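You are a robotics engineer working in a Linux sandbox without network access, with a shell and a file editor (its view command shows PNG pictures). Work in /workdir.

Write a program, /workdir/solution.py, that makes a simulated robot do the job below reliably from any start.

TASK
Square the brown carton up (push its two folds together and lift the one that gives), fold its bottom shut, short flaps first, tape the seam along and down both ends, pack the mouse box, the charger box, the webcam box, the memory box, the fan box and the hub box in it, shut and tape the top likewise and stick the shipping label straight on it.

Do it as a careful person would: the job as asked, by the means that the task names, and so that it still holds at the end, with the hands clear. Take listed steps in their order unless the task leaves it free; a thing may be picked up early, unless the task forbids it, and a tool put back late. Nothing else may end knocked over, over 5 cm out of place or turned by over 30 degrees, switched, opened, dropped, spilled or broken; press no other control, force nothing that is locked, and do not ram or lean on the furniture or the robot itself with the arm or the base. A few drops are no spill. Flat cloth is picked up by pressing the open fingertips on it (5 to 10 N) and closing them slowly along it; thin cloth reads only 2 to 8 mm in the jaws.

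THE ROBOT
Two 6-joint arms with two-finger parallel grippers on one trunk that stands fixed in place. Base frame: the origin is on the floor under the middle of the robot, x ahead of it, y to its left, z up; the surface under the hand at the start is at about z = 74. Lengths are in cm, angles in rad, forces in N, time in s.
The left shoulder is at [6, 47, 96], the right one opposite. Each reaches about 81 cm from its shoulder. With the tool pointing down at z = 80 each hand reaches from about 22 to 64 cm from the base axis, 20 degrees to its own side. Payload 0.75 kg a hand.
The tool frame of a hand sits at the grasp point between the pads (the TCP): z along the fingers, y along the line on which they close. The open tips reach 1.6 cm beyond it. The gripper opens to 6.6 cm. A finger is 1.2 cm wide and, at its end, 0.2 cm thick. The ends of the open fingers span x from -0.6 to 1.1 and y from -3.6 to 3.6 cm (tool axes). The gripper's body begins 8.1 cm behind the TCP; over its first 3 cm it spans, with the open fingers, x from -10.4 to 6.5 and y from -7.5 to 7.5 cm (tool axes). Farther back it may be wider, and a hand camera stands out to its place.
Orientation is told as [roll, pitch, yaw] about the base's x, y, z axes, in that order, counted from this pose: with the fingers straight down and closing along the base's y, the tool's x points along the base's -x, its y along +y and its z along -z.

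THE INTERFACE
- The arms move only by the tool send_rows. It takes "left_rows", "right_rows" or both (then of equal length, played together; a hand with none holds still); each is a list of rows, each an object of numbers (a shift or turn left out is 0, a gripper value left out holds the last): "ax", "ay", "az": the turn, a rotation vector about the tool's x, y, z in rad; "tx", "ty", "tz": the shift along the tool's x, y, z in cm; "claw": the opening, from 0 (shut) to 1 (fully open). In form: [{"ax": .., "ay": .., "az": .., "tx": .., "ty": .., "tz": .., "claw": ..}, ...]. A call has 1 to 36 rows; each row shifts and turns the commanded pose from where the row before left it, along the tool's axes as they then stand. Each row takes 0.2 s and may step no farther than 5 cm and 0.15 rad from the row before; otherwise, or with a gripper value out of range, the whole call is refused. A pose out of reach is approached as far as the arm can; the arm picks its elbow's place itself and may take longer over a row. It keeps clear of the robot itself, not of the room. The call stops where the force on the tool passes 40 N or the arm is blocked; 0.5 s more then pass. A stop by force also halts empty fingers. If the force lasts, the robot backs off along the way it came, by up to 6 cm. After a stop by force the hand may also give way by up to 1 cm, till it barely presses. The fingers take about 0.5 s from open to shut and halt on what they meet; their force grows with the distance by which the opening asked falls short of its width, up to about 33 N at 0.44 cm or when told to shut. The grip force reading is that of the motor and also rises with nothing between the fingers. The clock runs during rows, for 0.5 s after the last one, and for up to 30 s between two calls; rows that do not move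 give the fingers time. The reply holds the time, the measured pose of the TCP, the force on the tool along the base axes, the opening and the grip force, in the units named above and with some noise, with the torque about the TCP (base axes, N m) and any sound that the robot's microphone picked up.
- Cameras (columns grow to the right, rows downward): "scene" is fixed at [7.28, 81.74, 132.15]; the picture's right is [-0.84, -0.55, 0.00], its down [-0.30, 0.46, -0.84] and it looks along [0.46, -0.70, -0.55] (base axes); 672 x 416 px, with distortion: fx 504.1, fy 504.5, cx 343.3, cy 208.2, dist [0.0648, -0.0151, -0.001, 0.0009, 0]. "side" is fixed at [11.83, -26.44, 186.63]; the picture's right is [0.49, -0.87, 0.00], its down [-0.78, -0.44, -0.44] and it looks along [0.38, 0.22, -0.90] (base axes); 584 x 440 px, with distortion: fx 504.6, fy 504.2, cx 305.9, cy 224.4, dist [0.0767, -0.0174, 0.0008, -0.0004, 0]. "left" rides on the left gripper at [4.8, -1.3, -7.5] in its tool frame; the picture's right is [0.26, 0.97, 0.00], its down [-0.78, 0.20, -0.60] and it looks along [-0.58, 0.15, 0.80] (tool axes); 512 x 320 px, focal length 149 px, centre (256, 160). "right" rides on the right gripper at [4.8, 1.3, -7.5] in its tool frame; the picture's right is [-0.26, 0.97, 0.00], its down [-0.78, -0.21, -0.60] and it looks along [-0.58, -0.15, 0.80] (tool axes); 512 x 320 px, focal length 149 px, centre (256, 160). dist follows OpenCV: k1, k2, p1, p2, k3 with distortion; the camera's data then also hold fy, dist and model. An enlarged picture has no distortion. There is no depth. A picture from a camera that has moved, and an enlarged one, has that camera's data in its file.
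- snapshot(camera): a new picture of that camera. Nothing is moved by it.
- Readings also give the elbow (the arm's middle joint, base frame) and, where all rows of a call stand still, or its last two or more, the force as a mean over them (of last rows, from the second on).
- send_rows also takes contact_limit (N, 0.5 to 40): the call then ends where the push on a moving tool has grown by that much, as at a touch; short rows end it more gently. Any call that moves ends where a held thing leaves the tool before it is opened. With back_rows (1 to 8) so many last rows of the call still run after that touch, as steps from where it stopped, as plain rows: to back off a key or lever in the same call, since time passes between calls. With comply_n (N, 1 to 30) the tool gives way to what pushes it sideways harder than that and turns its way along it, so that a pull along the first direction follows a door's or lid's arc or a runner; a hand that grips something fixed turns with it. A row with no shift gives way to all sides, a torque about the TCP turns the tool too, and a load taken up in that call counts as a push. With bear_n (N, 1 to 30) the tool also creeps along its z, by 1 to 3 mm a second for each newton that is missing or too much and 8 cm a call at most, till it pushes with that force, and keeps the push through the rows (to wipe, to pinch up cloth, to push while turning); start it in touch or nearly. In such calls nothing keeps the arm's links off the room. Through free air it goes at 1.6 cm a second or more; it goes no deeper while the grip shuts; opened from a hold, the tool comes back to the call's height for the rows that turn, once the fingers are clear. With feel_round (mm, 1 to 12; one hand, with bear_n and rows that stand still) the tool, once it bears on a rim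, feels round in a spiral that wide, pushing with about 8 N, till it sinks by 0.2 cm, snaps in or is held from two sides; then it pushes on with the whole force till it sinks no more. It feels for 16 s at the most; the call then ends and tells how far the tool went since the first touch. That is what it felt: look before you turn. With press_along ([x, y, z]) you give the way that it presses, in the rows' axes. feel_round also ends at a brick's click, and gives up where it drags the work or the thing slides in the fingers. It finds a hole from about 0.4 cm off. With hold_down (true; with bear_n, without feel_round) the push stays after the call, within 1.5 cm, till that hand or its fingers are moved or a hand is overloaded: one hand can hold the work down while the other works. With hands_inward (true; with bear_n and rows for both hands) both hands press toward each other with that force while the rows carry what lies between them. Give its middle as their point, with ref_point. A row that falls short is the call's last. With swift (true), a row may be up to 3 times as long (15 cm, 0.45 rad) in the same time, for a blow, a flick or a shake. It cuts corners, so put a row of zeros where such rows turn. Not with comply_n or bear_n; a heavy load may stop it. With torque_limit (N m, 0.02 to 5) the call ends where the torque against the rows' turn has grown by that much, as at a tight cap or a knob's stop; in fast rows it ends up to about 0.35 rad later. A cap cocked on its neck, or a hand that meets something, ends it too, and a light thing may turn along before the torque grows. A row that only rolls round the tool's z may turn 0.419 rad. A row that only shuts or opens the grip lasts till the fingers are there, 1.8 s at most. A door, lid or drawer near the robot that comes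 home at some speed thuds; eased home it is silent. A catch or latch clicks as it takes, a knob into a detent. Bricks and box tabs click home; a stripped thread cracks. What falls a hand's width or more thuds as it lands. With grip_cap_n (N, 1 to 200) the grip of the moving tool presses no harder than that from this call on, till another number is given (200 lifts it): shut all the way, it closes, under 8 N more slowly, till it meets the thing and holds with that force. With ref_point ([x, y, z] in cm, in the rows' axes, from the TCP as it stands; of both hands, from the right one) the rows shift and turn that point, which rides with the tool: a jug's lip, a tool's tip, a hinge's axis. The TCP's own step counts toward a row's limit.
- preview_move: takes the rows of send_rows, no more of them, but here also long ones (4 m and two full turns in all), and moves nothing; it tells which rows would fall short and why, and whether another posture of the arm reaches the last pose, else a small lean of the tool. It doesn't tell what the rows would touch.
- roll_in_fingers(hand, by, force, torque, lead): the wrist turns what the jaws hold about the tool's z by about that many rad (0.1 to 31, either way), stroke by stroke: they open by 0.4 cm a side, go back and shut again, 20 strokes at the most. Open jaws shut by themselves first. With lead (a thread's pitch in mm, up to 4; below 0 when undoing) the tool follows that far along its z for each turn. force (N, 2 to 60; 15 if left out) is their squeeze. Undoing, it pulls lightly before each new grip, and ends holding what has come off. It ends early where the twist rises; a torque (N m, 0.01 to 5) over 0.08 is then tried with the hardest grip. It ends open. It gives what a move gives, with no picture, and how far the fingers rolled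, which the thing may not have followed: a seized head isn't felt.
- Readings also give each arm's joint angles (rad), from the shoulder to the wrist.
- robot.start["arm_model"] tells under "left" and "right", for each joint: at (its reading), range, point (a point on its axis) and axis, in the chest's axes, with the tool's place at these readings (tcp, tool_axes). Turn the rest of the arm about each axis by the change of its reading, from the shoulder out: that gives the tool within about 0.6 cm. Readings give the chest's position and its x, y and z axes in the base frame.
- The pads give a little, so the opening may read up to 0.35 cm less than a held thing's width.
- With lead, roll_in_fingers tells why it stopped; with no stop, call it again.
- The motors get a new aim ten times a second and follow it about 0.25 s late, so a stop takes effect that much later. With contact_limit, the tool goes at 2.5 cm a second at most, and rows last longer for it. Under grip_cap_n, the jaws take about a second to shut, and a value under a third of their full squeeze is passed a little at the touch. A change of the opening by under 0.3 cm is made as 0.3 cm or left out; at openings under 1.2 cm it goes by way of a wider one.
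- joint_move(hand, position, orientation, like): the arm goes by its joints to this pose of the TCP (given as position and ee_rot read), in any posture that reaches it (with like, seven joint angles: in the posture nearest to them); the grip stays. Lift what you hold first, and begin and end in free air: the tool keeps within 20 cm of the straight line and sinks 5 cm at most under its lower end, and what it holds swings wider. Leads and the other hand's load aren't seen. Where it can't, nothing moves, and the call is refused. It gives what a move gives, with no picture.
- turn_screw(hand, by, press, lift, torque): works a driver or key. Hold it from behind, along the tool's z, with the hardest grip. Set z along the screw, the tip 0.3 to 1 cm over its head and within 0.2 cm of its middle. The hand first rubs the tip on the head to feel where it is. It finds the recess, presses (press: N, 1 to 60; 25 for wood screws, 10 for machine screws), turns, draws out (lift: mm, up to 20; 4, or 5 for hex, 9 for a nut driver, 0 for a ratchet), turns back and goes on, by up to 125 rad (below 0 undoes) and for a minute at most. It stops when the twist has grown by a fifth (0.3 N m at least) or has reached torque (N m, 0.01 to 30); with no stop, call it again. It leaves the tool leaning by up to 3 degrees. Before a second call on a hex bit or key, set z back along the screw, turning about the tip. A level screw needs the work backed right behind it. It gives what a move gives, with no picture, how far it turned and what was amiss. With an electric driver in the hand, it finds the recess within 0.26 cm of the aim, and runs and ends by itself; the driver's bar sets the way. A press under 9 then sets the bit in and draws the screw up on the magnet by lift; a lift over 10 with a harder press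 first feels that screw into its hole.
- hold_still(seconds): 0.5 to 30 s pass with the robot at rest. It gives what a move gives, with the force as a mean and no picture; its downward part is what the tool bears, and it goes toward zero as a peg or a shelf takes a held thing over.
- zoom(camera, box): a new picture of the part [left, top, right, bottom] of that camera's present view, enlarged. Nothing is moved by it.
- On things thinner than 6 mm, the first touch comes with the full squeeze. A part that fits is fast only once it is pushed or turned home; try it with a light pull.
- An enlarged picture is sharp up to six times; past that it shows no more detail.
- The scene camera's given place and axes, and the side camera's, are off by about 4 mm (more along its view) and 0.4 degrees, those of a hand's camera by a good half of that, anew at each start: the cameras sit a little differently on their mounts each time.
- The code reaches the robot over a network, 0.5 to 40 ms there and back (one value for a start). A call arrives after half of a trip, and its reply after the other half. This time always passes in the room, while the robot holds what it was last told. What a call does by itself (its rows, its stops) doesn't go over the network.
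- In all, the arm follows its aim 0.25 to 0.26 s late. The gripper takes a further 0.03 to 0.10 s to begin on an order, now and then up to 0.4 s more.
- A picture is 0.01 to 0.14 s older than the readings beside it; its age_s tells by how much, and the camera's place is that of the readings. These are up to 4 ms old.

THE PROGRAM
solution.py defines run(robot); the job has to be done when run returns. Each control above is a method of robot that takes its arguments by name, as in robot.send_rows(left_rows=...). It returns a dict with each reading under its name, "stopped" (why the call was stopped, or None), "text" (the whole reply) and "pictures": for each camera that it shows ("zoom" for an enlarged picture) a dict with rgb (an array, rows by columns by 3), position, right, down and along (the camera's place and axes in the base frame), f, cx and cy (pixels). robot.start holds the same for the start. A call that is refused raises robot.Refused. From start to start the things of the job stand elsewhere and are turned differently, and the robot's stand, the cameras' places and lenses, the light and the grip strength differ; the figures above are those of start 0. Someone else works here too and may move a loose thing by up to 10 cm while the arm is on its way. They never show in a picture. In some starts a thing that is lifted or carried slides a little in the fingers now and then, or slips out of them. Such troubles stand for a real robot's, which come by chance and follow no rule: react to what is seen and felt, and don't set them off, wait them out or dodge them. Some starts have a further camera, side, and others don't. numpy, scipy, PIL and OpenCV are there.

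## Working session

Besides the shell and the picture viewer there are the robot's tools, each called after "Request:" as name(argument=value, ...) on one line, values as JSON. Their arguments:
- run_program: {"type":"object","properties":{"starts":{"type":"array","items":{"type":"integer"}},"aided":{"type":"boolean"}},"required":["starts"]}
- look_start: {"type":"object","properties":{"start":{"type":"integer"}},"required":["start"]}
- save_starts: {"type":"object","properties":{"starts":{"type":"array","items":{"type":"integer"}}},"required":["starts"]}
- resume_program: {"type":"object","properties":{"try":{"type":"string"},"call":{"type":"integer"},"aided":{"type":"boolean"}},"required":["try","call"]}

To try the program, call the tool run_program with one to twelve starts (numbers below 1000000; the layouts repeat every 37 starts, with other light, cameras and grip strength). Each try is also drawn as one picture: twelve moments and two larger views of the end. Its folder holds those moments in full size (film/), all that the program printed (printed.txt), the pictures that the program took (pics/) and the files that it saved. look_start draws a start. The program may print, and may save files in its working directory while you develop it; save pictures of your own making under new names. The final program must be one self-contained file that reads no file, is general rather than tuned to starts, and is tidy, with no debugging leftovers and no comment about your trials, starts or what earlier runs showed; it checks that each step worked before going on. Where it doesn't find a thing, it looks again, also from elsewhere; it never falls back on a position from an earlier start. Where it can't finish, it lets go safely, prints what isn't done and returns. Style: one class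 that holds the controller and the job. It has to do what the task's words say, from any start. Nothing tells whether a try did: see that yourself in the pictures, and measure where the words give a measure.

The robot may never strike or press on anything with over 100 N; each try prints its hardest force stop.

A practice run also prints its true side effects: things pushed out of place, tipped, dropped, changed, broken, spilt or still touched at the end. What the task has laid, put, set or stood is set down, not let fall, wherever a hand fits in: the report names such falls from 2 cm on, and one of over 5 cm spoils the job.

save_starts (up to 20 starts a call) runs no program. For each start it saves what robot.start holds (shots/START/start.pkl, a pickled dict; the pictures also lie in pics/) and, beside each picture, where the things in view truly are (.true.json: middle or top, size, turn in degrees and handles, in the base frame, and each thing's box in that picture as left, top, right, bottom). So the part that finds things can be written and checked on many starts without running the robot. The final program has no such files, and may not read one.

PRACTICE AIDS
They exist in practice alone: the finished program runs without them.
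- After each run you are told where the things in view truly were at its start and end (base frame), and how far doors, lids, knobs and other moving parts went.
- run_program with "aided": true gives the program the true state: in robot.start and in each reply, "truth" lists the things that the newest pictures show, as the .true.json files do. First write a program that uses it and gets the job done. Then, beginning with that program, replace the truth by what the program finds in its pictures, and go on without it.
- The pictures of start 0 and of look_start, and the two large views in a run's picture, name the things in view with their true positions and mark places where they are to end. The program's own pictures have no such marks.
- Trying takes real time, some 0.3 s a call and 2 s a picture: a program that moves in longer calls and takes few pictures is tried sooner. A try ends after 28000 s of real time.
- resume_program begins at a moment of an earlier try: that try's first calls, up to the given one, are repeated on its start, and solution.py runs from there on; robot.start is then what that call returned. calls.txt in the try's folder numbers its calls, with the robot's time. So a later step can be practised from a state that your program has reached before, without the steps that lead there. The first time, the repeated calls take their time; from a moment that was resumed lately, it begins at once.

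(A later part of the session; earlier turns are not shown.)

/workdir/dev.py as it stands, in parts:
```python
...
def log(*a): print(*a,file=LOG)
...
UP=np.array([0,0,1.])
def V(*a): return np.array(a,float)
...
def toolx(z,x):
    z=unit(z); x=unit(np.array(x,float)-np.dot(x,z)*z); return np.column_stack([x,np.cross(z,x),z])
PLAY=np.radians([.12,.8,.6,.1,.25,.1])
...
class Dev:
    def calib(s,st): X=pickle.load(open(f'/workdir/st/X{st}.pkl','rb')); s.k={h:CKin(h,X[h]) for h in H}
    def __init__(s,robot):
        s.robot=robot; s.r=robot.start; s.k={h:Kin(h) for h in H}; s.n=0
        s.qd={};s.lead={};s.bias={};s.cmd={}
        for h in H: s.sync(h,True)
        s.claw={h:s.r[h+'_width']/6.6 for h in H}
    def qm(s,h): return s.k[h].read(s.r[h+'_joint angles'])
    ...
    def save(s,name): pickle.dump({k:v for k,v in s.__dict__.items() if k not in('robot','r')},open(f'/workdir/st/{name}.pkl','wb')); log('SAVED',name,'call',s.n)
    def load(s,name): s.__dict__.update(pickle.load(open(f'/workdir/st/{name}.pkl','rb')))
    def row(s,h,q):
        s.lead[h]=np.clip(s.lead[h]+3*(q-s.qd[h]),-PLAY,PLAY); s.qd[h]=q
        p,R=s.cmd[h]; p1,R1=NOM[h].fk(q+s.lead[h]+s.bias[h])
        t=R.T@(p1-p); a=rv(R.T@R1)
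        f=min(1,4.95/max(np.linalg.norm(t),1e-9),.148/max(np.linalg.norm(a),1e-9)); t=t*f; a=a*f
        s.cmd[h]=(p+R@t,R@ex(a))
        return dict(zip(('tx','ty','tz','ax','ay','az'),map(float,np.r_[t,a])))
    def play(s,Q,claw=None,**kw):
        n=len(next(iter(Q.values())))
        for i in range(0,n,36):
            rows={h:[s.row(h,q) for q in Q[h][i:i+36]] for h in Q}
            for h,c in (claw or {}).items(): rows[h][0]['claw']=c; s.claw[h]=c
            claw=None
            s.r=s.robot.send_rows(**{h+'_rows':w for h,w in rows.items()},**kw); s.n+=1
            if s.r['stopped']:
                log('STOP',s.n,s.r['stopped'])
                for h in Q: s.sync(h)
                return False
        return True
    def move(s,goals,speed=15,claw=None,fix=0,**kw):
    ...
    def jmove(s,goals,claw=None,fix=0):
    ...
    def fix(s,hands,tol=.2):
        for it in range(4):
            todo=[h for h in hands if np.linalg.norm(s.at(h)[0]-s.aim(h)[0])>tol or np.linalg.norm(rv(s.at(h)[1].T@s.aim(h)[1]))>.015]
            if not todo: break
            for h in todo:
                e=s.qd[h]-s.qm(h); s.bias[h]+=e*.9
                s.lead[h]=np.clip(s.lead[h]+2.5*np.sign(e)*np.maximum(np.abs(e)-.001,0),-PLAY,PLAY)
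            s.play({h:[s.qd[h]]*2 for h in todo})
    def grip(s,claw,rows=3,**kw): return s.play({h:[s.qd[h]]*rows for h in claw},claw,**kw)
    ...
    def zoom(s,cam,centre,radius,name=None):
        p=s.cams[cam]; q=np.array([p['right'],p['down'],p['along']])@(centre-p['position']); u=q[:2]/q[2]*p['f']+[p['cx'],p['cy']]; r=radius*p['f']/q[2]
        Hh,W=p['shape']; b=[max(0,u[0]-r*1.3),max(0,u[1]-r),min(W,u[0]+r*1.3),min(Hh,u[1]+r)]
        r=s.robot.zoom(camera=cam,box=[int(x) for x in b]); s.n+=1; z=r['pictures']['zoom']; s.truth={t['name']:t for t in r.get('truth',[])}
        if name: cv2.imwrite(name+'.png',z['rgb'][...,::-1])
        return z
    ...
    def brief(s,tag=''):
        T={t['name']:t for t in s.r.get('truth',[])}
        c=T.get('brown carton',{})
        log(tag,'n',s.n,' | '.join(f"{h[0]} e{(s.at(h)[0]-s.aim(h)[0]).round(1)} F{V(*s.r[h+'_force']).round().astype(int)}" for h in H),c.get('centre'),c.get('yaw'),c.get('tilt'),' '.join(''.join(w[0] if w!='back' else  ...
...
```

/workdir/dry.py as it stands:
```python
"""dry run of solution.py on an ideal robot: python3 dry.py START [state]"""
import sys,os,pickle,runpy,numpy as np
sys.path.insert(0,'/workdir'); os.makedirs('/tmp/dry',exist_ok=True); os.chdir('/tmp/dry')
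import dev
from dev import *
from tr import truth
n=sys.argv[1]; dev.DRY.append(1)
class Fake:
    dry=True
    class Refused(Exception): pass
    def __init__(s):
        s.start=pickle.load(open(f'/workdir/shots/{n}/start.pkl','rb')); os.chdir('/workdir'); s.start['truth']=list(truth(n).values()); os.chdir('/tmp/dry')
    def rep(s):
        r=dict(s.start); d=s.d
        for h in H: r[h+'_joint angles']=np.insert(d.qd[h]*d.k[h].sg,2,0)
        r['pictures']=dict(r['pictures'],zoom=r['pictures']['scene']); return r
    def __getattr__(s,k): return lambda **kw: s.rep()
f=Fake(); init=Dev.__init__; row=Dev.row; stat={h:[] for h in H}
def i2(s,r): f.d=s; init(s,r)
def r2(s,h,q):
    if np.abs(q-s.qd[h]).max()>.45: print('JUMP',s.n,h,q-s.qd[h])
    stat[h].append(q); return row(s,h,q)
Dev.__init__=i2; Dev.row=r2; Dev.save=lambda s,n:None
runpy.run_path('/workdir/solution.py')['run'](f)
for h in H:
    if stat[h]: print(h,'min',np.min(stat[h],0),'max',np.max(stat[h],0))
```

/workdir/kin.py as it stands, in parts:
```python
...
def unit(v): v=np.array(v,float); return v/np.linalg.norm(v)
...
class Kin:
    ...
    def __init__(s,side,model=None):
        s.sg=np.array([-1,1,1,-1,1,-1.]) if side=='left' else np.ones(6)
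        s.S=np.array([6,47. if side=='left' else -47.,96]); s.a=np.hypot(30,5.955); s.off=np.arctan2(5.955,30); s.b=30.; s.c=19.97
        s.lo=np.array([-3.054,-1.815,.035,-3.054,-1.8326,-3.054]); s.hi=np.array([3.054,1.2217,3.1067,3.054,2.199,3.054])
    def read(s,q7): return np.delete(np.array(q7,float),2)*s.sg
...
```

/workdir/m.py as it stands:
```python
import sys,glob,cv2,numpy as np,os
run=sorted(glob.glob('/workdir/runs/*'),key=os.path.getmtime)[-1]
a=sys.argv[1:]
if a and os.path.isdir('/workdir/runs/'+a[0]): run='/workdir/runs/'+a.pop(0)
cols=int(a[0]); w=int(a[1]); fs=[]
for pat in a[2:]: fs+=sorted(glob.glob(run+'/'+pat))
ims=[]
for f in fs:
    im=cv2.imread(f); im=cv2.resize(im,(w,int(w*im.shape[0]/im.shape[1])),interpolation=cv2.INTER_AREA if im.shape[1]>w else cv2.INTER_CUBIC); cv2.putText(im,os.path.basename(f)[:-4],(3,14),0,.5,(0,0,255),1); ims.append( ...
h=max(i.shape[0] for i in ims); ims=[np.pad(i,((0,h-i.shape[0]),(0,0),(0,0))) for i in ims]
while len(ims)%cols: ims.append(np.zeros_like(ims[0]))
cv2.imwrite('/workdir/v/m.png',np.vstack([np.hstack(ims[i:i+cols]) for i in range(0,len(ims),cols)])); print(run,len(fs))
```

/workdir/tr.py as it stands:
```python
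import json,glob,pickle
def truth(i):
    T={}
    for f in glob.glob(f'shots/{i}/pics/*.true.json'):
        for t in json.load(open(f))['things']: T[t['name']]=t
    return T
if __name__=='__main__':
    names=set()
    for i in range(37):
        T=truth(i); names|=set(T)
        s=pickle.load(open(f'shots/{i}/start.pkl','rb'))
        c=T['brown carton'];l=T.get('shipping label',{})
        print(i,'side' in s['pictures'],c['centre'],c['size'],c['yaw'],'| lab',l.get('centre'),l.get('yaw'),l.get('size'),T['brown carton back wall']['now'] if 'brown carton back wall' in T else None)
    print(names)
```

View /workdir/v/m.png

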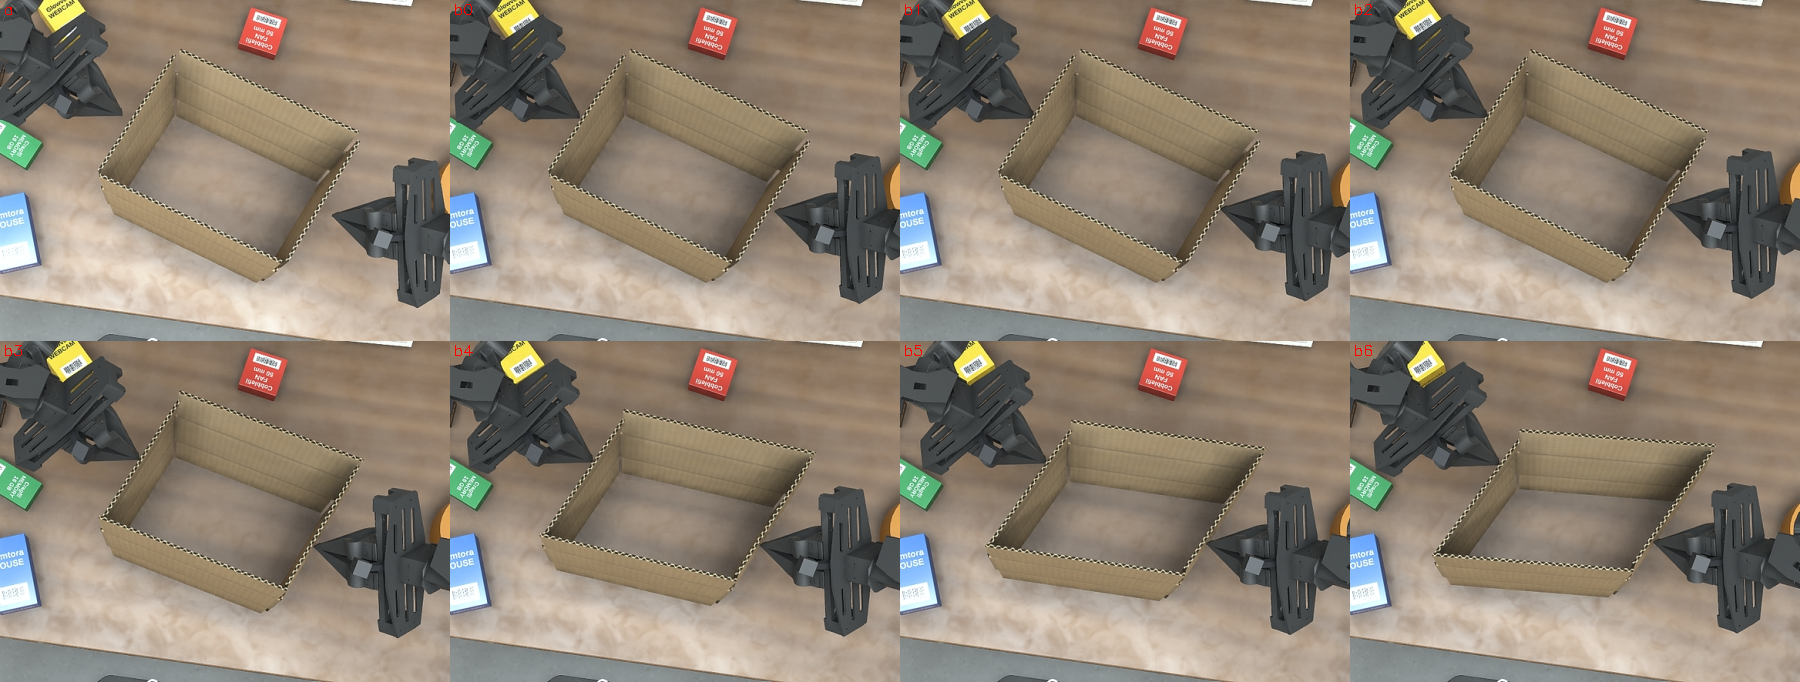

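```bash
cd /workdir; cat > solution.py <<'EOF'
import sys; sys.path.insert(0,'/workdir')
from dev import *
def run(robot):
    d=Dev(robot); d.load('s1'); d.calib(4)
    for h in H: d.bias[h]*=0
    yaw=np.radians(-108); u=V(np.cos(yaw),np.sin(yaw),0); v=np.cross(UP,u); c=V(49.2,-11,91.8)-7.85*v; S={L:-1,Rt:1}
    def pic(tag): d.zoom('side',c,20,tag); d.brief(tag)
    def pose(h,a,r=5,out=0,up=0,side=0):
        o=S[h]*u; a=np.radians(a); t=.3+.5*max(0,1-a/1.8)
        z=unit(-UP*np.cos(t)-o*np.sin(t)+v*(.12+.08*side)); R=toolx(z,-o*np.cos(.6)+v*np.sin(.6)*K[h])
        tip=c+o*(10.9+out)+r*(UP*np.cos(a)-o*np.sin(a))+.5*(o*np.cos(a)+UP*np.sin(a))+up*UP+side*v
        return tip-1.5*z,R
    def pinch(h,back=0):
        o=S[h]*u; z=-UP*np.cos(.6)-o*np.sin(.6); return c+7.85*v+o*4+6.7*UP-back*z,toolx(z,-o)
    K={L:-1,Rt:-1}
    d.jmove({Rt:pinch(Rt,8),L:pose(L,0,out=3,up=10)},claw={L:0,Rt:.7}); log(d.qd)
    d.move({Rt:pinch(Rt),L:pose(L,0,6.5,out=2,side=5)},fix=.2); d.grip({Rt:0},5); pic('a'); d.save('t0')
    for a in (10,20,35,50):
        d.move({L:pose(L,a,6.5,side=5)},6); pic('b%d'%a)
    d.move({L:[pose(L,60,6,side=2),pose(L,90)]},6); pic('b90'); d.save('t1')
    d.move({L:[pose(L,60),pose(L,25)]},6); pic('c')
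    d.move({L:[pose(L,a) for a in (60,90,115,135)]},6); pic('d')
    d.grip({L:0},20); d.brief('held')
    d.move({L:[pose(L,a) for a in (110,80,50)]},6); pic('e')
    d.grip({L:0},20); d.brief('later'); d.save('t2')
EOF
python dry.py 4
```

```text
left min [-0.84 -0.48  0.76 -0.92  0.14 -1.47] max [-0.46  0.83  2.67  0.91  1.32 -0.65]
right min [ 0.46  0.18  1.3   0.39  0.92 -0.79] max [0.54 0.33 1.51 0.42 1.25 2.21]
```

Request:
resume_program(try="028_start4", call=121, aided=true)

```text
start 4: the program ran to its end; ended at 332 s after 24 calls; force stops 0; side effects: parcel back bottom is still touched; parcel left bottom is still touched; picture: runs/035_start4/film.png
truly, at the start (base frame, cm): brown carton middle [44.5, 1.3, 74.2], turned -91.0 degrees; mouse box middle [33.2, 18.3, 75.9], turned -71.0 degrees; brown carton inside top [40.0, 1.3, 82.3], turned -91.0 degrees; charger box middle [42.4, 34.0, 75.7], turned -69.0 degrees; webcam box middle [63.4, 16.1, 76.3], turned -46.0 degrees; memory box middle [45.3, 21.3, 75.0], turned 156.0 degrees; fan box middle [65.4, -11.1, 75.2], turned 79.0 degrees; hub box middle [55.2, 27.7, 75.2], turned -3.0 degrees; shipping label middle [64.2, -56.7, 81.5], turned -97.0 degrees; brown carton back bottom flap middle [35.2, -14.6, 75.1], turned to 0.0 degrees (shut 90.0, open 0.0); brown carton back wall middle [44.3, -14.7, 75.1], turned to 178.0 degrees (shut 90.0, open 0.0); brown carton front bottom flap middle [35.3, 1.4, 74.2], turned to 0.0 degrees (shut 90.0, open 0.0); brown carton left bottom flap middle [35.8, 4.4, 74.8], turned to 0.0 degrees (shut 90.0, open 0.0); brown carton left wall middle [44.5, 4.3, 74.8], turned to 2.0 degrees (shut 90.0, open 0.0); brown carton back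 top flap middle [53.4, -14.8, 75.1], turned to 0.0 degrees (shut 90.0, open 0.0); brown carton left top flap middle [53.3, 4.2, 74.8], turned to 0.0 degrees (shut 90.0, open 0.0)
truly, at the end (base frame, cm): brown carton middle [33.9, -0.5, 87.1], turned -105.0 degrees; mouse box middle [32.8, 18.7, 75.9], turned -70.0 degrees; brown carton inside top [41.8, -2.6, 91.6], turned -105.0 degrees; charger box middle [42.4, 34.0, 75.7], turned -69.0 degrees; webcam box middle [63.4, 16.2, 76.3], turned -47.0 degrees; memory box middle [45.3, 21.3, 75.0], turned 156.0 degrees; fan box middle [65.4, -11.1, 75.2], turned 79.0 degrees; hub box middle [55.2, 27.7, 75.2], turned -3.0 degrees; shipping label middle [64.2, -56.7, 81.5], turned -97.0 degrees; brown carton back bottom flap middle [47.7, -9.6, 96.3], turned to -3.1 degrees (shut 90.0, open 0.0); brown carton left bottom flap middle [42.0, 3.5, 94.8], turned to 43.1 degrees (shut 90.0, open 0.0); brown carton right bottom flap middle [37.8, -15.8, 95.9], turned to 0.1 degrees (shut 90.0, open 0.0); brown carton front bottom flap middle [32.8, -0.2, 96.1], turned to -15.7 degrees (shut 90.0, open 0.0); brown carton back wall middle [47.5, -9.6, 87.1], turned to 109.6 degrees (shut 90.0, open 0.0); brown carton left wall middle [43.6, 5.8, 87.1], turned to 70.4 degrees (shut 90.0, open 0.0); brown carton right wall middle [37.8, -15.8, 87.1], turned to 70.4 degrees (shut 90.0, open 0.0)
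truly, parts that move: brown carton back bottom flap turns from 90 (shut) to 0 (open) degrees: 0 at the start, -4.6 to 0.1 on the way, -3.1 at the end; brown carton back wall turns from 90 (shut) to 0 (open) degrees: 178 at the start, 92.6 to 178 on the way, 109.6 at the end; brown carton front bottom flap turns from 90 (shut) to 0 (open) degrees: 0 at the start, -21.8 to 0.3 on the way, -15.7 at the end; brown carton left bottom flap turns from 90 (shut) to 0 (open) degrees: 0 at the start, 0 to 59.2 on the way, 43.1 at the end; brown carton left wall turns from 90 (shut) to 0 (open) degrees: 2 at the start, 2 to 87.4 on the way, 70.4 at the end; brown carton back top flap turns from 90 (shut) to 0 (open) degrees: 0 at the start, 0 to 0 on the way, 0 at the end; brown carton left top flap turns from 90 (shut) to 0 (open) degrees: 0 at the start, 0 to 0 on the way, 0 at the end; brown carton right bottom flap turns from 90 (shut) to 0 (open) degrees: 0.1 at the start, 0.1 to 0.1 on the way, 0.1 at the end
```

```bash
cd /workdir; ./lg; python m.py 5 360 a.png 'b*.png' c.png d.png e.png
```

```text
{'left': array([-0.53,  0.5 ,  0.99, -0.83,  1.32, -0.98]), 'right': array([0.47, 0.18, 1.5 , 0.4 , 1.09, 2.21])}
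a n 127 l e[-0. -0.  0.] F[ 5 -4 -2] | r e[-0.1  0.   0. ] F[2 0 6] [34.1, -4.3, 87.1] -108.0 90 kbf=0 kw=96 fbf=0 lbf=1 lw=84 rbf=0 rw=84
SAVED t0 call 127
b10 n 129 l e[0.6 0.3 1.3] F[-5  7  0] | r e[-0.1  0.   0.1] F[ 1 -1  6] [33.8, -4.8, 87.1] -108.0 90 kbf=-0 kw=94 fbf=0 lbf=11 lw=86 rbf=0 rw=86
b20 n 131 l e[0.8 0.5 1.4] F[-5  8 -1] | r e[-0.1  0.   0.1] F[1 0 5] [33.8, -4.8, 87.1] -108.0 90 kbf=-0 kw=94 fbf=0 lbf=17 lw=86 rbf=0 rw=86
b35 n 133 l e[0.5 0.2 1.9] F[-5  8  2] | r e[-0.1  0.   0.1] F[0 0 4] [33.7, -5.1, 87.1] -108.0 90 kbf=-0 kw=93 fbf=0 lbf=25 lw=87 rbf=0 rw=87
b50 n 135 l e[0.5 0.  2. ] F[-6  8  1] | r e[-0.1  0.1  0.1] F[1 1 5] [33.7, -5.1, 87.1] -108.0 90 kbf=-0 kw=93 fbf=0 lbf=38 lw=87 rbf=0 rw=87
b90 n 137 l e[ 0.6 -1.1  4.4] F[ 0  1 12] | r e[-0.7  0.7  0.1] F[-6  2  0] [32.8, -3.2, 87.1] -102.0 90 kbf=-4 kw=103 fbf=-10 lbf=45 lw=77 rbf=0 rw=77
SAVED t1 call 137
c n 139 l e[ 0.2 -0.8  2.5] F[ 13 -12   9] | r e[-1.   1.1  0. ] F[-6  2  3] [32.7, -2.3, 87.1] -102.0 90 kbf=-5 kw=105 fbf=-2 lbf=17 lw=75 rbf=0 rw=75
d n 141 l e[-0.6 -2.5  6.5] F[ 11 -22  24] | r e[-0.9  1.   0. ] F[-5  4  3] [33.0, -2.2, 87.1] -103.0 90 kbf=-4 kw=105 fbf=-21 lbf=58 lw=75 rbf=0 rw=75
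held n 142 l e[-0.6 -2.5  6.4] F[  6 -18  22] | r e[-0.9  1.1  0. ] F[-5  4  4] [33.0, -2.1, 87.2] -103.0 90 kbf=-4 kw=105 fbf=-22 lbf=59 lw=75 rbf=0 rw=75
e n 144 l e[-0.2 -1.1  1.7] F[ 10 -13   6] | r e[-1.1  1.3  0. ] F[-4  6  2] [33.8, -0.6, 87.1] -105.0 90 kbf=-3 kw=109 fbf=-16 lbf=44 lw=71 rbf=0 rw=71
later n 145 l e[-0.3 -1.1  1.7] F[  8 -12   5] | r e[-1.   1.2 -0.1] F[-5  6  3] [33.9, -0.5, 87.1] -105.0 90 kbf=-3 kw=110 fbf=-16 lbf=43 lw=70 rbf=0 rw=70
SAVED t2 call 145
/workdir/runs/035_start4 9
```

View /workdir/v/m.png

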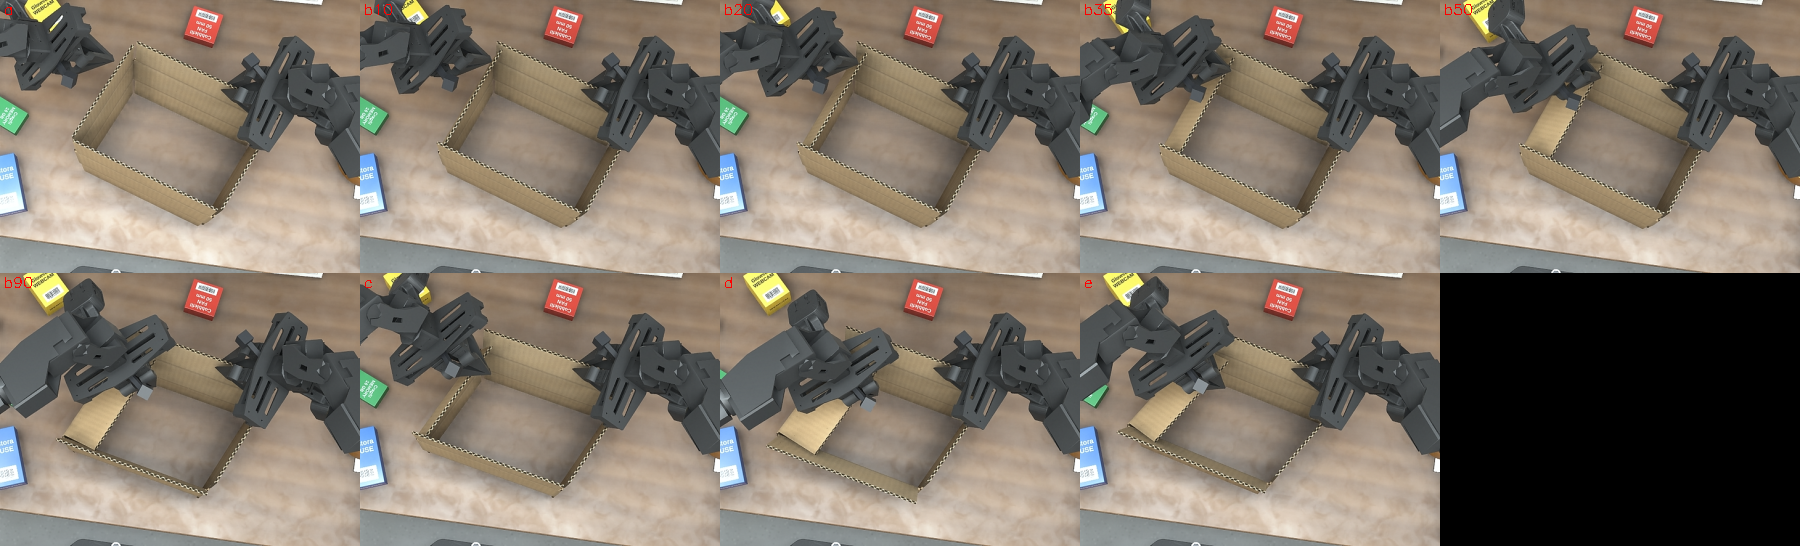

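```bash
cd /workdir; python - <<'EOF'
s=open('dev.py').read()
s=s.replace("s.qd={};s.lead={};s.bias={};s.cmd={}","s.qd={};s.lead={};s.bias={};s.cmd={};s.hi={h:PLAY.copy() for h in H};s.lo={h:-PLAY for h in H}")
s=s.replace("s.lead[h]=np.clip(s.lead[h]+3*(q-s.qd[h]),-PLAY,PLAY); s.qd[h]=q","s.lead[h]=np.clip(s.lead[h]+4*(q-s.qd[h]),s.lo[h],s.hi[h]); s.qd[h]=q")
s=s.replace("""                e=s.qd[h]-s.qm(h); s.bias[h]+=e*.9
                s.lead[h]=np.clip(s.lead[h]+2.5*np.sign(e)*np.maximum(np.abs(e)-.001,0),-PLAY,PLAY)
""","""                e=s.qd[h]-s.qm(h); top=s.lead[h]>=s.hi[h]-1e-6; bot=s.lead[h]<=s.lo[h]+1e-6
                s.hi[h]=np.clip(s.hi[h]+.9*e*top,-PLAY,3*PLAY+.01); s.lo[h]=np.clip(s.lo[h]+.9*e*bot,-3*PLAY-.01,s.hi[h]-1e-4)
                s.lead[h]=np.where(e>.0012,s.hi[h],np.where(e<-.0012,s.lo[h],np.clip(s.lead[h],s.lo[h],s.hi[h])))
                if VERB: log('fix',h,np.degrees(e),np.degrees(s.lo[h]),np.degrees(s.hi[h]))
""").replace("NOM={","VERB=[]\nNOM={")
open('dev.py','w').write(s)
s=open('solution.py').read()
s=s.replace("""t=.3+.5*max(0,1-a/1.8)
        z=unit(-UP*np.cos(t)-o*np.sin(t)+v*(.12+.08*side)); R=toolx(z,-o*np.cos(.6)+v*np.sin(.6)*K[h])""","""side=5
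        z=unit(-UP-o*.45+v*.35); R=toolx(z,-v)""")
s=s.replace("    K={L:-1,Rt:-1}","    VERB.append(1)").replace("for a in (10,20,35,50)","for a in (20,50)").replace("d.move({L:pose(L,a,6.5,side=5)},6)","d.move({L:pose(L,a,6,side=5)},6)")
open('solution.py','w').write(s)
EOF
python dry.py 4
```

```text
left min [-0.8  -0.47  0.37 -0.36  0.15 -1.03] max [-0.46  0.83  2.64  0.93  1.52 -0.4 ]
right min [ 0.46  0.18  1.3   0.39  0.92 -0.79] max [0.54 0.33 1.51 0.42 1.25 2.21]
```

Request:
resume_program(try="028_start4", call=121, aided=true)

```text
start 4: the program ran to its end; ended at 332 s after 22 calls; force stops 0; side effects: parcel back bottom is still touched; picture: runs/036_start4/film.png
truly, at the start (base frame, cm): brown carton middle [44.5, 1.3, 74.2], turned -91.0 degrees; mouse box middle [33.2, 18.3, 75.9], turned -71.0 degrees; brown carton inside top [40.0, 1.3, 82.3], turned -91.0 degrees; charger box middle [42.4, 34.0, 75.7], turned -69.0 degrees; webcam box middle [63.4, 16.1, 76.3], turned -46.0 degrees; memory box middle [45.3, 21.3, 75.0], turned 156.0 degrees; fan box middle [65.4, -11.1, 75.2], turned 79.0 degrees; hub box middle [55.2, 27.7, 75.2], turned -3.0 degrees; shipping label middle [64.2, -56.7, 81.5], turned -97.0 degrees; brown carton back bottom flap middle [35.2, -14.6, 75.1], turned to 0.0 degrees (shut 90.0, open 0.0); brown carton back wall middle [44.3, -14.7, 75.1], turned to 178.0 degrees (shut 90.0, open 0.0); brown carton front bottom flap middle [35.3, 1.4, 74.2], turned to 0.0 degrees (shut 90.0, open 0.0); brown carton left bottom flap middle [35.8, 4.4, 74.8], turned to 0.0 degrees (shut 90.0, open 0.0); brown carton left wall middle [44.5, 4.3, 74.8], turned to 2.0 degrees (shut 90.0, open 0.0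); brown carton back top flap middle [53.4, -14.8, 75.1], turned to 0.0 degrees (shut 90.0, open 0.0); brown carton left top flap middle [53.3, 4.2, 74.8], turned to 0.0 degrees (shut 90.0, open 0.0)
truly, at the end (base frame, cm): brown carton middle [33.8, -5.8, 87.3], turned -97.0 degrees; mouse box middle [32.8, 18.7, 75.9], turned -70.0 degrees; brown carton inside top [41.8, -6.8, 91.9], turned -97.0 degrees; charger box middle [42.4, 34.0, 75.7], turned -69.0 degrees; webcam box middle [63.4, 16.2, 76.3], turned -47.0 degrees; memory box middle [45.3, 21.3, 75.0], turned 156.0 degrees; fan box middle [65.4, -11.1, 75.2], turned 79.0 degrees; hub box middle [55.2, 27.7, 75.2], turned -3.0 degrees; shipping label middle [64.2, -56.7, 81.5], turned -97.0 degrees; brown carton back bottom flap middle [48.6, -10.9, 96.8], turned to 5.4 degrees (shut 90.0, open 0.0); brown carton right bottom flap middle [39.8, -19.4, 96.3], turned to 0.1 degrees (shut 90.0, open 0.0); brown carton left bottom flap middle [42.8, 2.7, 96.1], turned to 1.4 degrees (shut 90.0, open 0.0); brown carton back wall middle [49.2, -11.1, 87.7], turned to 102.0 degrees (shut 90.0, open 0.0); brown carton left wall middle [43.0, 2.6, 87.3], turned to 78.0 degrees (shut 90.0, open 0.0); brown carton right wall middle [40.0, -19.5, 87.6], turned to 78.0 degrees (shut 90.0, open 0.0); brown carton front bottom flap middle [33.6, -5.6, 96.4], turned to 0.3 degrees (shut 90.0, open 0.0)
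truly, parts that move: brown carton back bottom flap turns from 90 (shut) to 0 (open) degrees: 0 at the start, -1.3 to 7.8 on the way, 5.4 at the end; brown carton back wall turns from 90 (shut) to 0 (open) degrees: 178 at the start, 96.1 to 178 on the way, 102 at the end; brown carton front bottom flap turns from 90 (shut) to 0 (open) degrees: 0 at the start, 0 to 0.3 on the way, 0.3 at the end; brown carton left bottom flap turns from 90 (shut) to 0 (open) degrees: 0 at the start, 0 to 3 on the way, 1.4 at the end; brown carton left wall turns from 90 (shut) to 0 (open) degrees: 2 at the start, 2 to 83.9 on the way, 78 at the end; brown carton back top flap turns from 90 (shut) to 0 (open) degrees: 0 at the start, 0 to 0 on the way, 0 at the end; brown carton left top flap turns from 90 (shut) to 0 (open) degrees: 0 at the start, 0 to 0 on the way, 0 at the end; brown carton right bottom flap turns from 90 (shut) to 0 (open) degrees: 0.1 at the start, 0.1 to 0.1 on the way, 0.1 at the end
```

```bash
cd /workdir; ./lg; python m.py 4 360 a.png 'b*.png' c.png d.png e.png
```

```text
{'left': array([-0.65,  0.77,  0.37, -0.34,  1.52, -0.49]), 'right': array([0.47, 0.18, 1.5 , 0.4 , 1.09, 2.21])}
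fix right [ 0.05  0.26 -0.17 -0.1  -0.56 13.75] [-0.12 -0.8  -0.6  -0.1  -0.76  0.09] [0.17 1.04 0.6  0.01 0.25 0.1 ]
fix left [-3.02 -2.03  1.57 -8.78  1.9   6.8 ] [-0.93 -2.63 -0.6  -0.87  0.24 -0.1 ] [0.12 0.8  2.01 0.1  0.25 0.87]
fix right [ 0.05 -0.25  0.06 -0.73  0.24 14.15] [-0.12 -0.8  -0.54 -0.76 -0.54  0.09] [0.17 0.81 0.6  0.01 0.25 0.87]
fix left [-2.11 -0.43 -0.15 -7.69  1.9   5.94] [-0.93 -2.97 -0.6  -0.87  0.24 -0.1 ] [0.12 0.8  1.88 0.1  1.32 0.87]
fix right [ 0.05 -0.25  0.18 -0.39 -0.85 13.75] [-0.12 -1.03 -0.39 -0.87 -0.54  0.09] [ 0.17  0.81  0.6   0.01 -0.25  0.87]
fix left [-1.82 -0.02  1.86 -7.87  0.42  5.59] [-0.93 -2.97  1.07 -0.87  0.24 -0.1 ] [0.12 0.8  1.88 0.1  1.32 0.87]
fix right [ 0.05 -0.14 -0.34 -0.22 -0.05 13.69] [-0.12 -1.15 -0.39 -0.87 -0.59  0.09] [ 0.17  0.81  0.29  0.01 -0.25  0.87]
fix left [-1.82  0.09  0.14 -7.87  0.42  5.59] [-0.93 -2.89  1.07 -0.87  0.24 -0.1 ] [0.12 0.8  2.   0.1  1.32 0.87]
a n 129 l e[ 3.1  3.4 -2.2] F[-7  5 -3] | r e[-0.2  0.1  0.1] F[0 0 1] [33.3, -5.7, 87.2] -97.0 90 kbf=5 kw=102 fbf=0 lbf=1 lw=78 rbf=0 rw=78
SAVED t0 call 129
b20 n 131 l e[ 4.3  3.8 -2.2] F[-11   9  -2] | r e[-0.1  0.1  0.2] F[0 1 1] [33.4, -5.7, 87.2] -97.0 89 kbf=5 kw=102 fbf=0 lbf=1 lw=78 rbf=0 rw=78
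b50 n 133 l e[ 5.2  4.  -2.2] F[-9 11 -2] | r e[ 0.  -0.1  0.2] F[1 0 0] [33.5, -5.7, 87.2] -97.0 89 kbf=5 kw=102 fbf=0 lbf=3 lw=78 rbf=0 rw=78
b90 n 135 l e[ 6.   4.2 -0.7] F[ 9 -2 14] | r e[ 0.1 -0.4  0.2] F[ 0 -2  0] [33.8, -5.6, 87.3] -97.0 90 kbf=6 kw=104 fbf=0 lbf=3 lw=76 rbf=0 rw=76
SAVED t1 call 135
c n 137 l e[ 4.5  4.1 -1. ] F[ 12 -10   2] | r e[-0.  -0.1  0.3] F[ 1  0 -2] [33.6, -5.7, 87.2] -97.0 89 kbf=6 kw=103 fbf=0 lbf=2 lw=77 rbf=0 rw=77
d n 139 l e[5.8 3.7 2.7] F[ 7 -9 18] | r e[ 0.1 -0.2  0.3] F[2 1 0] [33.9, -5.5, 87.4] -98.0 90 kbf=8 kw=104 fbf=0 lbf=1 lw=76 rbf=0 rw=76
held n 140 l e[5.8 3.8 2.7] F[ 4 -5 15] | r e[ 0.  -0.2  0.3] F[ 2  2 -5] [33.8, -5.4, 87.5] -98.0 90 kbf=8 kw=104 fbf=0 lbf=1 lw=76 rbf=0 rw=76
e n 142 l e[ 5.   3.9 -0.5] F[ 8 -7  0] | r e[ 0.  -0.2  0.4] F[ 2  1 -1] [33.8, -5.7, 87.3] -98.0 89 kbf=6 kw=102 fbf=0 lbf=2 lw=78 rbf=0 rw=78
later n 143 l e[ 5.   4.  -0.3] F[ 3 -3 -2] | r e[ 0.1 -0.1  0.5] F[2 1 0] [33.8, -5.8, 87.3] -97.0 89 kbf=5 kw=102 fbf=0 lbf=1 lw=78 rbf=0 rw=78
SAVED t2 call 143
/workdir/runs/036_start4 7
```

View /workdir/v/m.png

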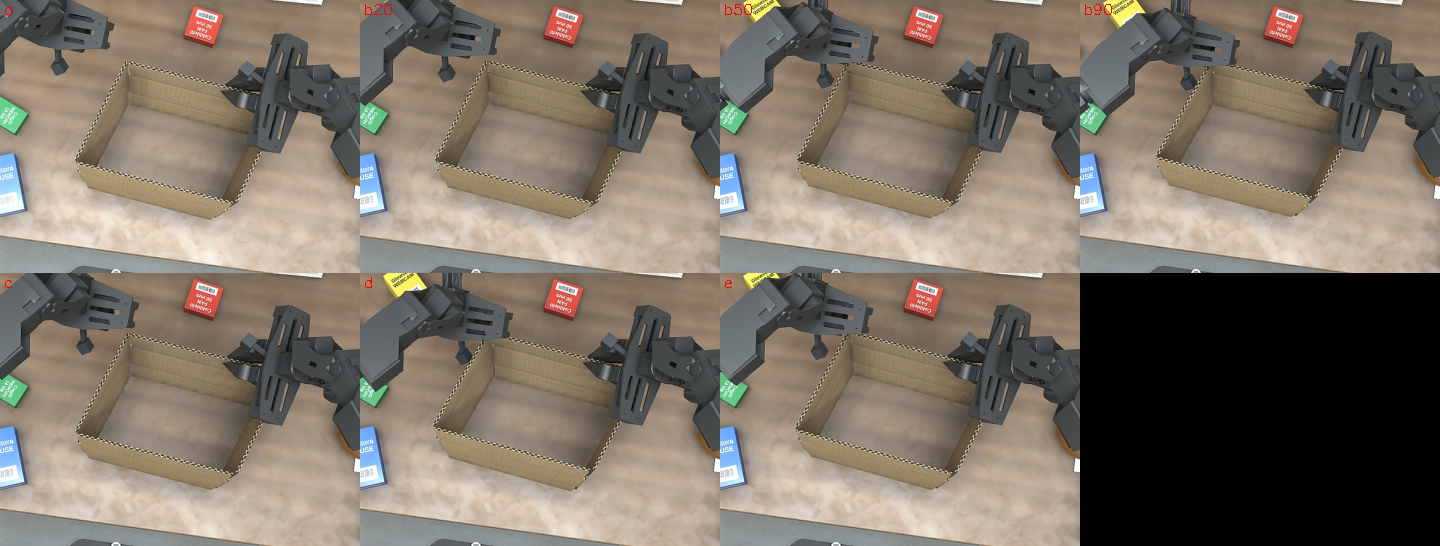

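```bash
cd /workdir; grep -n -E "^ *12[2-6]" runs/036_start4/calls.txt | cut -c1-700; ls runs/036_start4; cat runs/036_start4/printed.txt | head
```

```text
122:122 304.2 s send_rows
123:123 305.5 s send_rows
124:124 306.4 s send_rows
125:125 307.6 s send_rows
126:126 308.5 s send_rows
a.png
b20.png
b50.png
b90.png
c.png
calls.txt
d.png
e.png
film
film.png
log.txt
pics
printed.txt
solution.py
```

```bash
cd /workdir; cp solution.py s_flap.py; python - <<'EOF'
s=open('solution.py').read()
i=s.index("    d.move({Rt:pinch(Rt),")
open('solution.py','w').write(s[:i]+"    log(d.r['text'],[k for k in d.r], d.qm(L),d.qm(Rt))\n")
EOF
```

```text
(no output)
```

Request:
resume_program(try="028_start4", call=121)

```text
start 4: the program ran to its end; ended at 304 s after 1 calls; force stops 0; side effects: none; picture: runs/037_start4/film.png
truly, at the start (base frame, cm): brown carton middle [44.5, 1.3, 74.2], turned -91.0 degrees; mouse box middle [33.2, 18.3, 75.9], turned -71.0 degrees; brown carton inside top [40.0, 1.3, 82.3], turned -91.0 degrees; charger box middle [42.4, 34.0, 75.7], turned -69.0 degrees; webcam box middle [63.4, 16.1, 76.3], turned -46.0 degrees; memory box middle [45.3, 21.3, 75.0], turned 156.0 degrees; fan box middle [65.4, -11.1, 75.2], turned 79.0 degrees; hub box middle [55.2, 27.7, 75.2], turned -3.0 degrees; shipping label middle [64.2, -56.7, 81.5], turned -97.0 degrees; brown carton back bottom flap middle [35.2, -14.6, 75.1], turned to 0.0 degrees (shut 90.0, open 0.0); brown carton back wall middle [44.3, -14.7, 75.1], turned to 178.0 degrees (shut 90.0, open 0.0); brown carton front bottom flap middle [35.3, 1.4, 74.2], turned to 0.0 degrees (shut 90.0, open 0.0); brown carton left bottom flap middle [35.8, 4.4, 74.8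], turned to 0.0 degrees (shut 90.0, open 0.0); brown carton left wall middle [44.5, 4.3, 74.8], turned to 2.0 degrees (shut 90.0, open 0.0); brown carton back top flap middle [53.4, -14.8, 75.1], turned to 0.0 degrees (shut 90.0, open 0.0); brown carton left top flap middle [53.3, 4.2, 74.8], turned to 0.0 degrees (shut 90.0, open 0.0)
truly, at the end (base frame, cm): brown carton middle [34.3, -4.3, 87.1], turned -108.0 degrees; mouse box middle [32.8, 18.7, 75.9], turned -70.0 degrees; brown carton inside top [42.0, -6.9, 91.6], turned -108.0 degrees; charger box middle [42.4, 34.0, 75.7], turned -69.0 degrees; webcam box middle [63.4, 16.2, 76.3], turned -47.0 degrees; memory box middle [45.3, 21.3, 75.0], turned 156.0 degrees; fan box middle [65.4, -11.1, 75.2], turned 79.0 degrees; hub box middle [55.2, 27.7, 75.2], turned -3.0 degrees; shipping label middle [64.2, -56.7, 81.5], turned -97.0 degrees; brown carton right bottom flap middle [38.2, -18.3, 95.9], turned to 0.1 degrees (shut 90.0, open 0.0); brown carton back bottom flap middle [49.3, -11.0, 96.3], turned to -1.3 degrees (shut 90.0, open 0.0); brown carton left bottom flap middle [45.2, 2.9, 95.9], turned to 1.0 degrees (shut 90.0, open 0.0); brown carton right wall middle [38.3, -18.3, 87.1], turned to 83.9 degrees (shut 90.0, open 0.0); brown carton back wall middle [49.2, -11.0, 87.1], turned to 96.1 degrees (shut 90.0, open 0.0); brown carton front bottom flap middle [34.3, -4.3, 96.3], turned to 0.3 degrees (shut 90.0, open 0.0); brown carton left wall middle [45.2, 3.0, 87.1], turned to 83.9 degrees (shut 90.0, open 0.0)
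truly, parts that move: brown carton back bottom flap turns from 90 (shut) to 0 (open) degrees: 0 at the start, -1.3 to 0 on the way, -1.3 at the end; brown carton back wall turns from 90 (shut) to 0 (open) degrees: 178 at the start, 96.1 to 178 on the way, 96.1 at the end; brown carton front bottom flap turns from 90 (shut) to 0 (open) degrees: 0 at the start, 0 to 0.3 on the way, 0.3 at the end; brown carton left bottom flap turns from 90 (shut) to 0 (open) degrees: 0 at the start, 0 to 1 on the way, 1 at the end; brown carton left wall turns from 90 (shut) to 0 (open) degrees: 2 at the start, 2 to 83.9 on the way, 83.9 at the end; brown carton back top flap turns from 90 (shut) to 0 (open) degrees: 0 at the start, 0 to 0 on the way, 0 at the end; brown carton left top flap turns from 90 (shut) to 0 (open) degrees: 0 at the start, 0 to 0 on the way, 0 at the end; brown carton right bottom flap turns from 90 (shut) to 0 (open) degrees: 0.1 at the start, 0.1 to 0.1 on the way, 0.1 at the end
```

```bash
cd /workdir; ./lg
```

```text
{'left': array([-0.65,  0.77,  0.37, -0.34,  1.52, -0.49]), 'right': array([0.47, 0.18, 1.5 , 0.4 , 1.09, 2.21])}
t: 304.5
left_position: [54.65, 7.81, 108.17]
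left_ee_rot: [-0.442, -0.314, -0.016]
left_force: [-5.1, 3.1, -1.6]
left_torque: [-0.07, -0.17, 0.0]
left_width: 0.0
left_finger_force: 25.2
left_joint angles: [0.616, 0.826, 0.0, 0.283, 0.197, 1.534, 0.571]
left_elbow: [27.3, 31.93, 112.0]
left hand out of reach, approached as far as the arm can: row 24 (row 24: the arm is stretched; short by 1.4 cm and 0.052 rad)
right_position: [46.22, -19.04, 103.69]
right_ee_rot: [0.16, 0.508, -1.576]
right_force: [7.2, 3.5, 1.1]
right_torque: [-0.13, 0.08, 0.08]
right_width: 4.62
right_finger_force: 0.1
right_joint angles: [0.461, 0.188, 0.0, 1.497, 0.414, 1.098, 1.955]
right_elbow: [16.3, -41.9, 124.29]
left joints allow a turn about the tool's z of: [3.491, -2.443]
right joints allow a turn about the tool's z of: [1.047, -4.887]
chest position: [0.0, 0.02, 96.0]
chest axes: [[1.0, 0.0, 0.0], [0.0, 1.0, 0.0], [0.0, 0.0, 1.0]] ['stopped', 'text', 't', 'left_position', 'left_ee_rot', 'left_force', 'left_torque', 'left_width', 'left_finger_force', 'left_joint angles', 'left_elbow', 'left hand out of reach, approached as far as the arm can', 'right_position', 'right_ee_rot', 'right_force', 'right_torque', 'right_width', 'right_finger_force', 'right_joint angles', 'right_elbow', "left joints allow a turn about the tool's z of", "right joints allow a turn about the tool's z of", 'chest position', 'chest axes', 'pictures'] [-0.62  0.83  0.28 -0.2   1.53 -0.57] [0.46 0.19 1.5  0.41 1.1  1.96]
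```

```bash
cd /workdir
python - <<'EOF'
s=open('dev.py').read()
s=s.replace("""            if s.r['stopped']:
                log('STOP',s.n,s.r['stopped'])""","""            if s.r['stopped'] or 'out of reach' in s.r['text']:
                log('STOP',s.n,s.r['stopped'] or 'REACH')""")
open('dev.py','w').write(s)
s=open('kin.py').read()
s=s.replace("s.lo=np.array([-3.054,-1.815,.035,","s.lo=np.array([-3.054,-1.815,.5,")
open('kin.py','w').write(s)
EOF
cat > solution.py <<'EOF'
import sys; sys.path.insert(0,'/workdir')
from dev import *
def run(robot):
    d=Dev(robot); d.load('s1'); d.calib(4)
    yaw=np.radians(-108); u=V(np.cos(yaw),np.sin(yaw),0); v=np.cross(UP,u); c=V(49.2,-11,91.8)-7.85*v; S={L:-1,Rt:1}
    def pic(tag): d.zoom('side',c,20,tag); d.brief(tag)
    def pose(h,a,r=5,out=0,up=0,side=5):
        o=S[h]*u; a=np.radians(a); z=unit(-UP-o*.45+v*.35); R=toolx(z,-v)
        tip=c+o*(10.9+out)+r*(UP*np.cos(a)-o*np.sin(a))+.5*(o*np.cos(a)+UP*np.sin(a))+up*UP+side*v
        return tip-1.5*z,R
    def pinch(h,back=0,up=0):
        o=S[h]*u; z=-UP*np.cos(.6)-o*np.sin(.6); return c+7.85*v+o*4+(6.7+up)*UP-back*z,toolx(z,-o)
    d.jmove({Rt:pinch(Rt,8)},claw={Rt:.7}); d.move({Rt:pinch(Rt)},fix=.2); d.grip({Rt:0},5); d.move({Rt:pinch(Rt,0,2)},8)
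    yaw=np.radians(-95); u=V(np.cos(yaw),np.sin(yaw),0); v=np.cross(UP,u); c=V(39.5,-3,91.8)
    d.move({Rt:[pinch(Rt,0,2),pinch(Rt)]},8)
    d.jmove({L:pose(L,0,out=3,up=10)},claw={L:0}); log(d.qd); VERB.append(1)
    d.move({L:pose(L,0,6.5,out=2)},fix=.2); pic('a'); d.save('t0')
    for a in (20,50):
        d.move({L:pose(L,a,6)},6); pic('b%d'%a)
    d.move({L:[pose(L,70),pose(L,90)]},6); pic('b90'); d.save('t1')
    d.move({L:[pose(L,60),pose(L,25)]},6); pic('c')
    d.move({L:[pose(L,a) for a in (60,90,115,135)]},6); pic('d')
    d.grip({L:0},20); d.brief('held')
    d.move({L:[pose(L,a) for a in (110,80,50)]},6); pic('e')
    d.grip({L:0},20); d.brief('later'); d.save('t2')
EOF
python dry.py 4
```

```text
left min [-0.8  -0.45  1.26 -0.28  0.18 -1.01] max [-0.47  0.51  2.61  0.88  1.12 -0.58]
right min [ 0.46  0.18  1.19  0.39  0.92 -0.79] max [0.65 0.49 1.51 0.43 1.25 2.23]
```

Request:
resume_program(try="028_start4", call=121, aided=true)

```text
start 4: the program ran to its end; ended at 341 s after 29 calls; force stops 0; side effects: parcel back bottom is still touched; picture: runs/038_start4/film.png
truly, at the start (base frame, cm): brown carton middle [44.5, 1.3, 74.2], turned -91.0 degrees; mouse box middle [33.2, 18.3, 75.9], turned -71.0 degrees; brown carton inside top [40.0, 1.3, 82.3], turned -91.0 degrees; charger box middle [42.4, 34.0, 75.7], turned -69.0 degrees; webcam box middle [63.4, 16.1, 76.3], turned -46.0 degrees; memory box middle [45.3, 21.3, 75.0], turned 156.0 degrees; fan box middle [65.4, -11.1, 75.2], turned 79.0 degrees; hub box middle [55.2, 27.7, 75.2], turned -3.0 degrees; shipping label middle [64.2, -56.7, 81.5], turned -97.0 degrees; brown carton back bottom flap middle [35.2, -14.6, 75.1], turned to 0.0 degrees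 (shut 90.0, open 0.0); brown carton back wall middle [44.3, -14.7, 75.1], turned to 178.0 degrees (shut 90.0, open 0.0); brown carton front bottom flap middle [35.3, 1.4, 74.2], turned to 0.0 degrees (shut 90.0, open 0.0); brown carton left bottom flap middle [35.8, 4.4, 74.8], turned to 0.0 degrees (shut 90.0, open 0.0); brown carton left wall middle [44.5, 4.3, 74.8], turned to 2.0 degrees (shut 90.0, open 0.0); brown carton back top flap middle [53.4, -14.8, 75.1], turned to 0.0 degrees (shut 90.0, open 0.0); brown carton left top flap middle [53.3, 4.2, 74.8], turned to 0.0 degrees (shut 90.0, open 0.0)
truly, at the end (base frame, cm): brown carton middle [30.6, -1.5, 87.1], turned -95.0 degrees; mouse box middle [32.8, 18.7, 75.9], turned -70.0 degrees; brown carton inside top [38.7, -2.2, 91.6], turned -95.0 degrees; charger box middle [42.4, 34.0, 75.7], turned -69.0 degrees; webcam box middle [63.4, 16.2, 76.3], turned -47.0 degrees; memory box middle [45.3, 21.3, 75.0], turned 156.0 degrees; fan box middle [65.4, -11.1, 75.2], turned 79.0 degrees; hub box middle [55.2, 27.7, 75.2], turned -3.0 degrees; shipping label middle [64.2, -56.7, 81.5], turned -97.0 degrees; brown carton back bottom flap middle [46.8, -3.6, 96.3], turned to -0.9 degrees (shut 90.0, open 0.0); brown carton left bottom flap middle [39.2, 4.7, 93.0], turned to 72.5 degrees (shut 90.0, open 0.0); brown carton right bottom flap middle [37.6, -13.7, 95.9], turned to 0.1 degrees (shut 90.0, open 0.0); brown carton back wall middle [46.8, -3.6, 87.1], turned to 92.5 degrees (shut 90.0, open 0.0); brown carton left wall middle [39.7, 8.6, 87.1], turned to 87.5 degrees (shut 90.0, open 0.0); brown carton right wall middle [37.6, -13.7, 87.1], turned to 87.5 degrees (shut 90.0, open 0.0); brown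 carton front bottom flap middle [30.4, -1.4, 96.3], turned to -1.5 degrees (shut 90.0, open 0.0)
truly, parts that move: brown carton back bottom flap turns from 90 (shut) to 0 (open) degrees: 0 at the start, -2.5 to 0 on the way, -0.9 at the end; brown carton back wall turns from 90 (shut) to 0 (open) degrees: 178 at the start, 88.8 to 178 on the way, 92.5 at the end; brown carton front bottom flap turns from 90 (shut) to 0 (open) degrees: 0 at the start, -1.5 to 0.3 on the way, -1.5 at the end; brown carton left bottom flap turns from 90 (shut) to 0 (open) degrees: 0 at the start, 0 to 125.4 on the way, 72.5 at the end; brown carton left wall turns from 90 (shut) to 0 (open) degrees: 2 at the start, 2 to 91.2 on the way, 87.5 at the end; brown carton back top flap turns from 90 (shut) to 0 (open) degrees: 0 at the start, -0.1 to 0.6 on the way, -0 at the end; brown carton left top flap turns from 90 (shut) to 0 (open) degrees: 0 at the start, 0 to 0.7 on the way, 0.7 at the end; brown carton right bottom flap turns from 90 (shut) to 0 (open) degrees: 0.1 at the start, 0.1 to 0.1 on the way, 0.1 at the end
```

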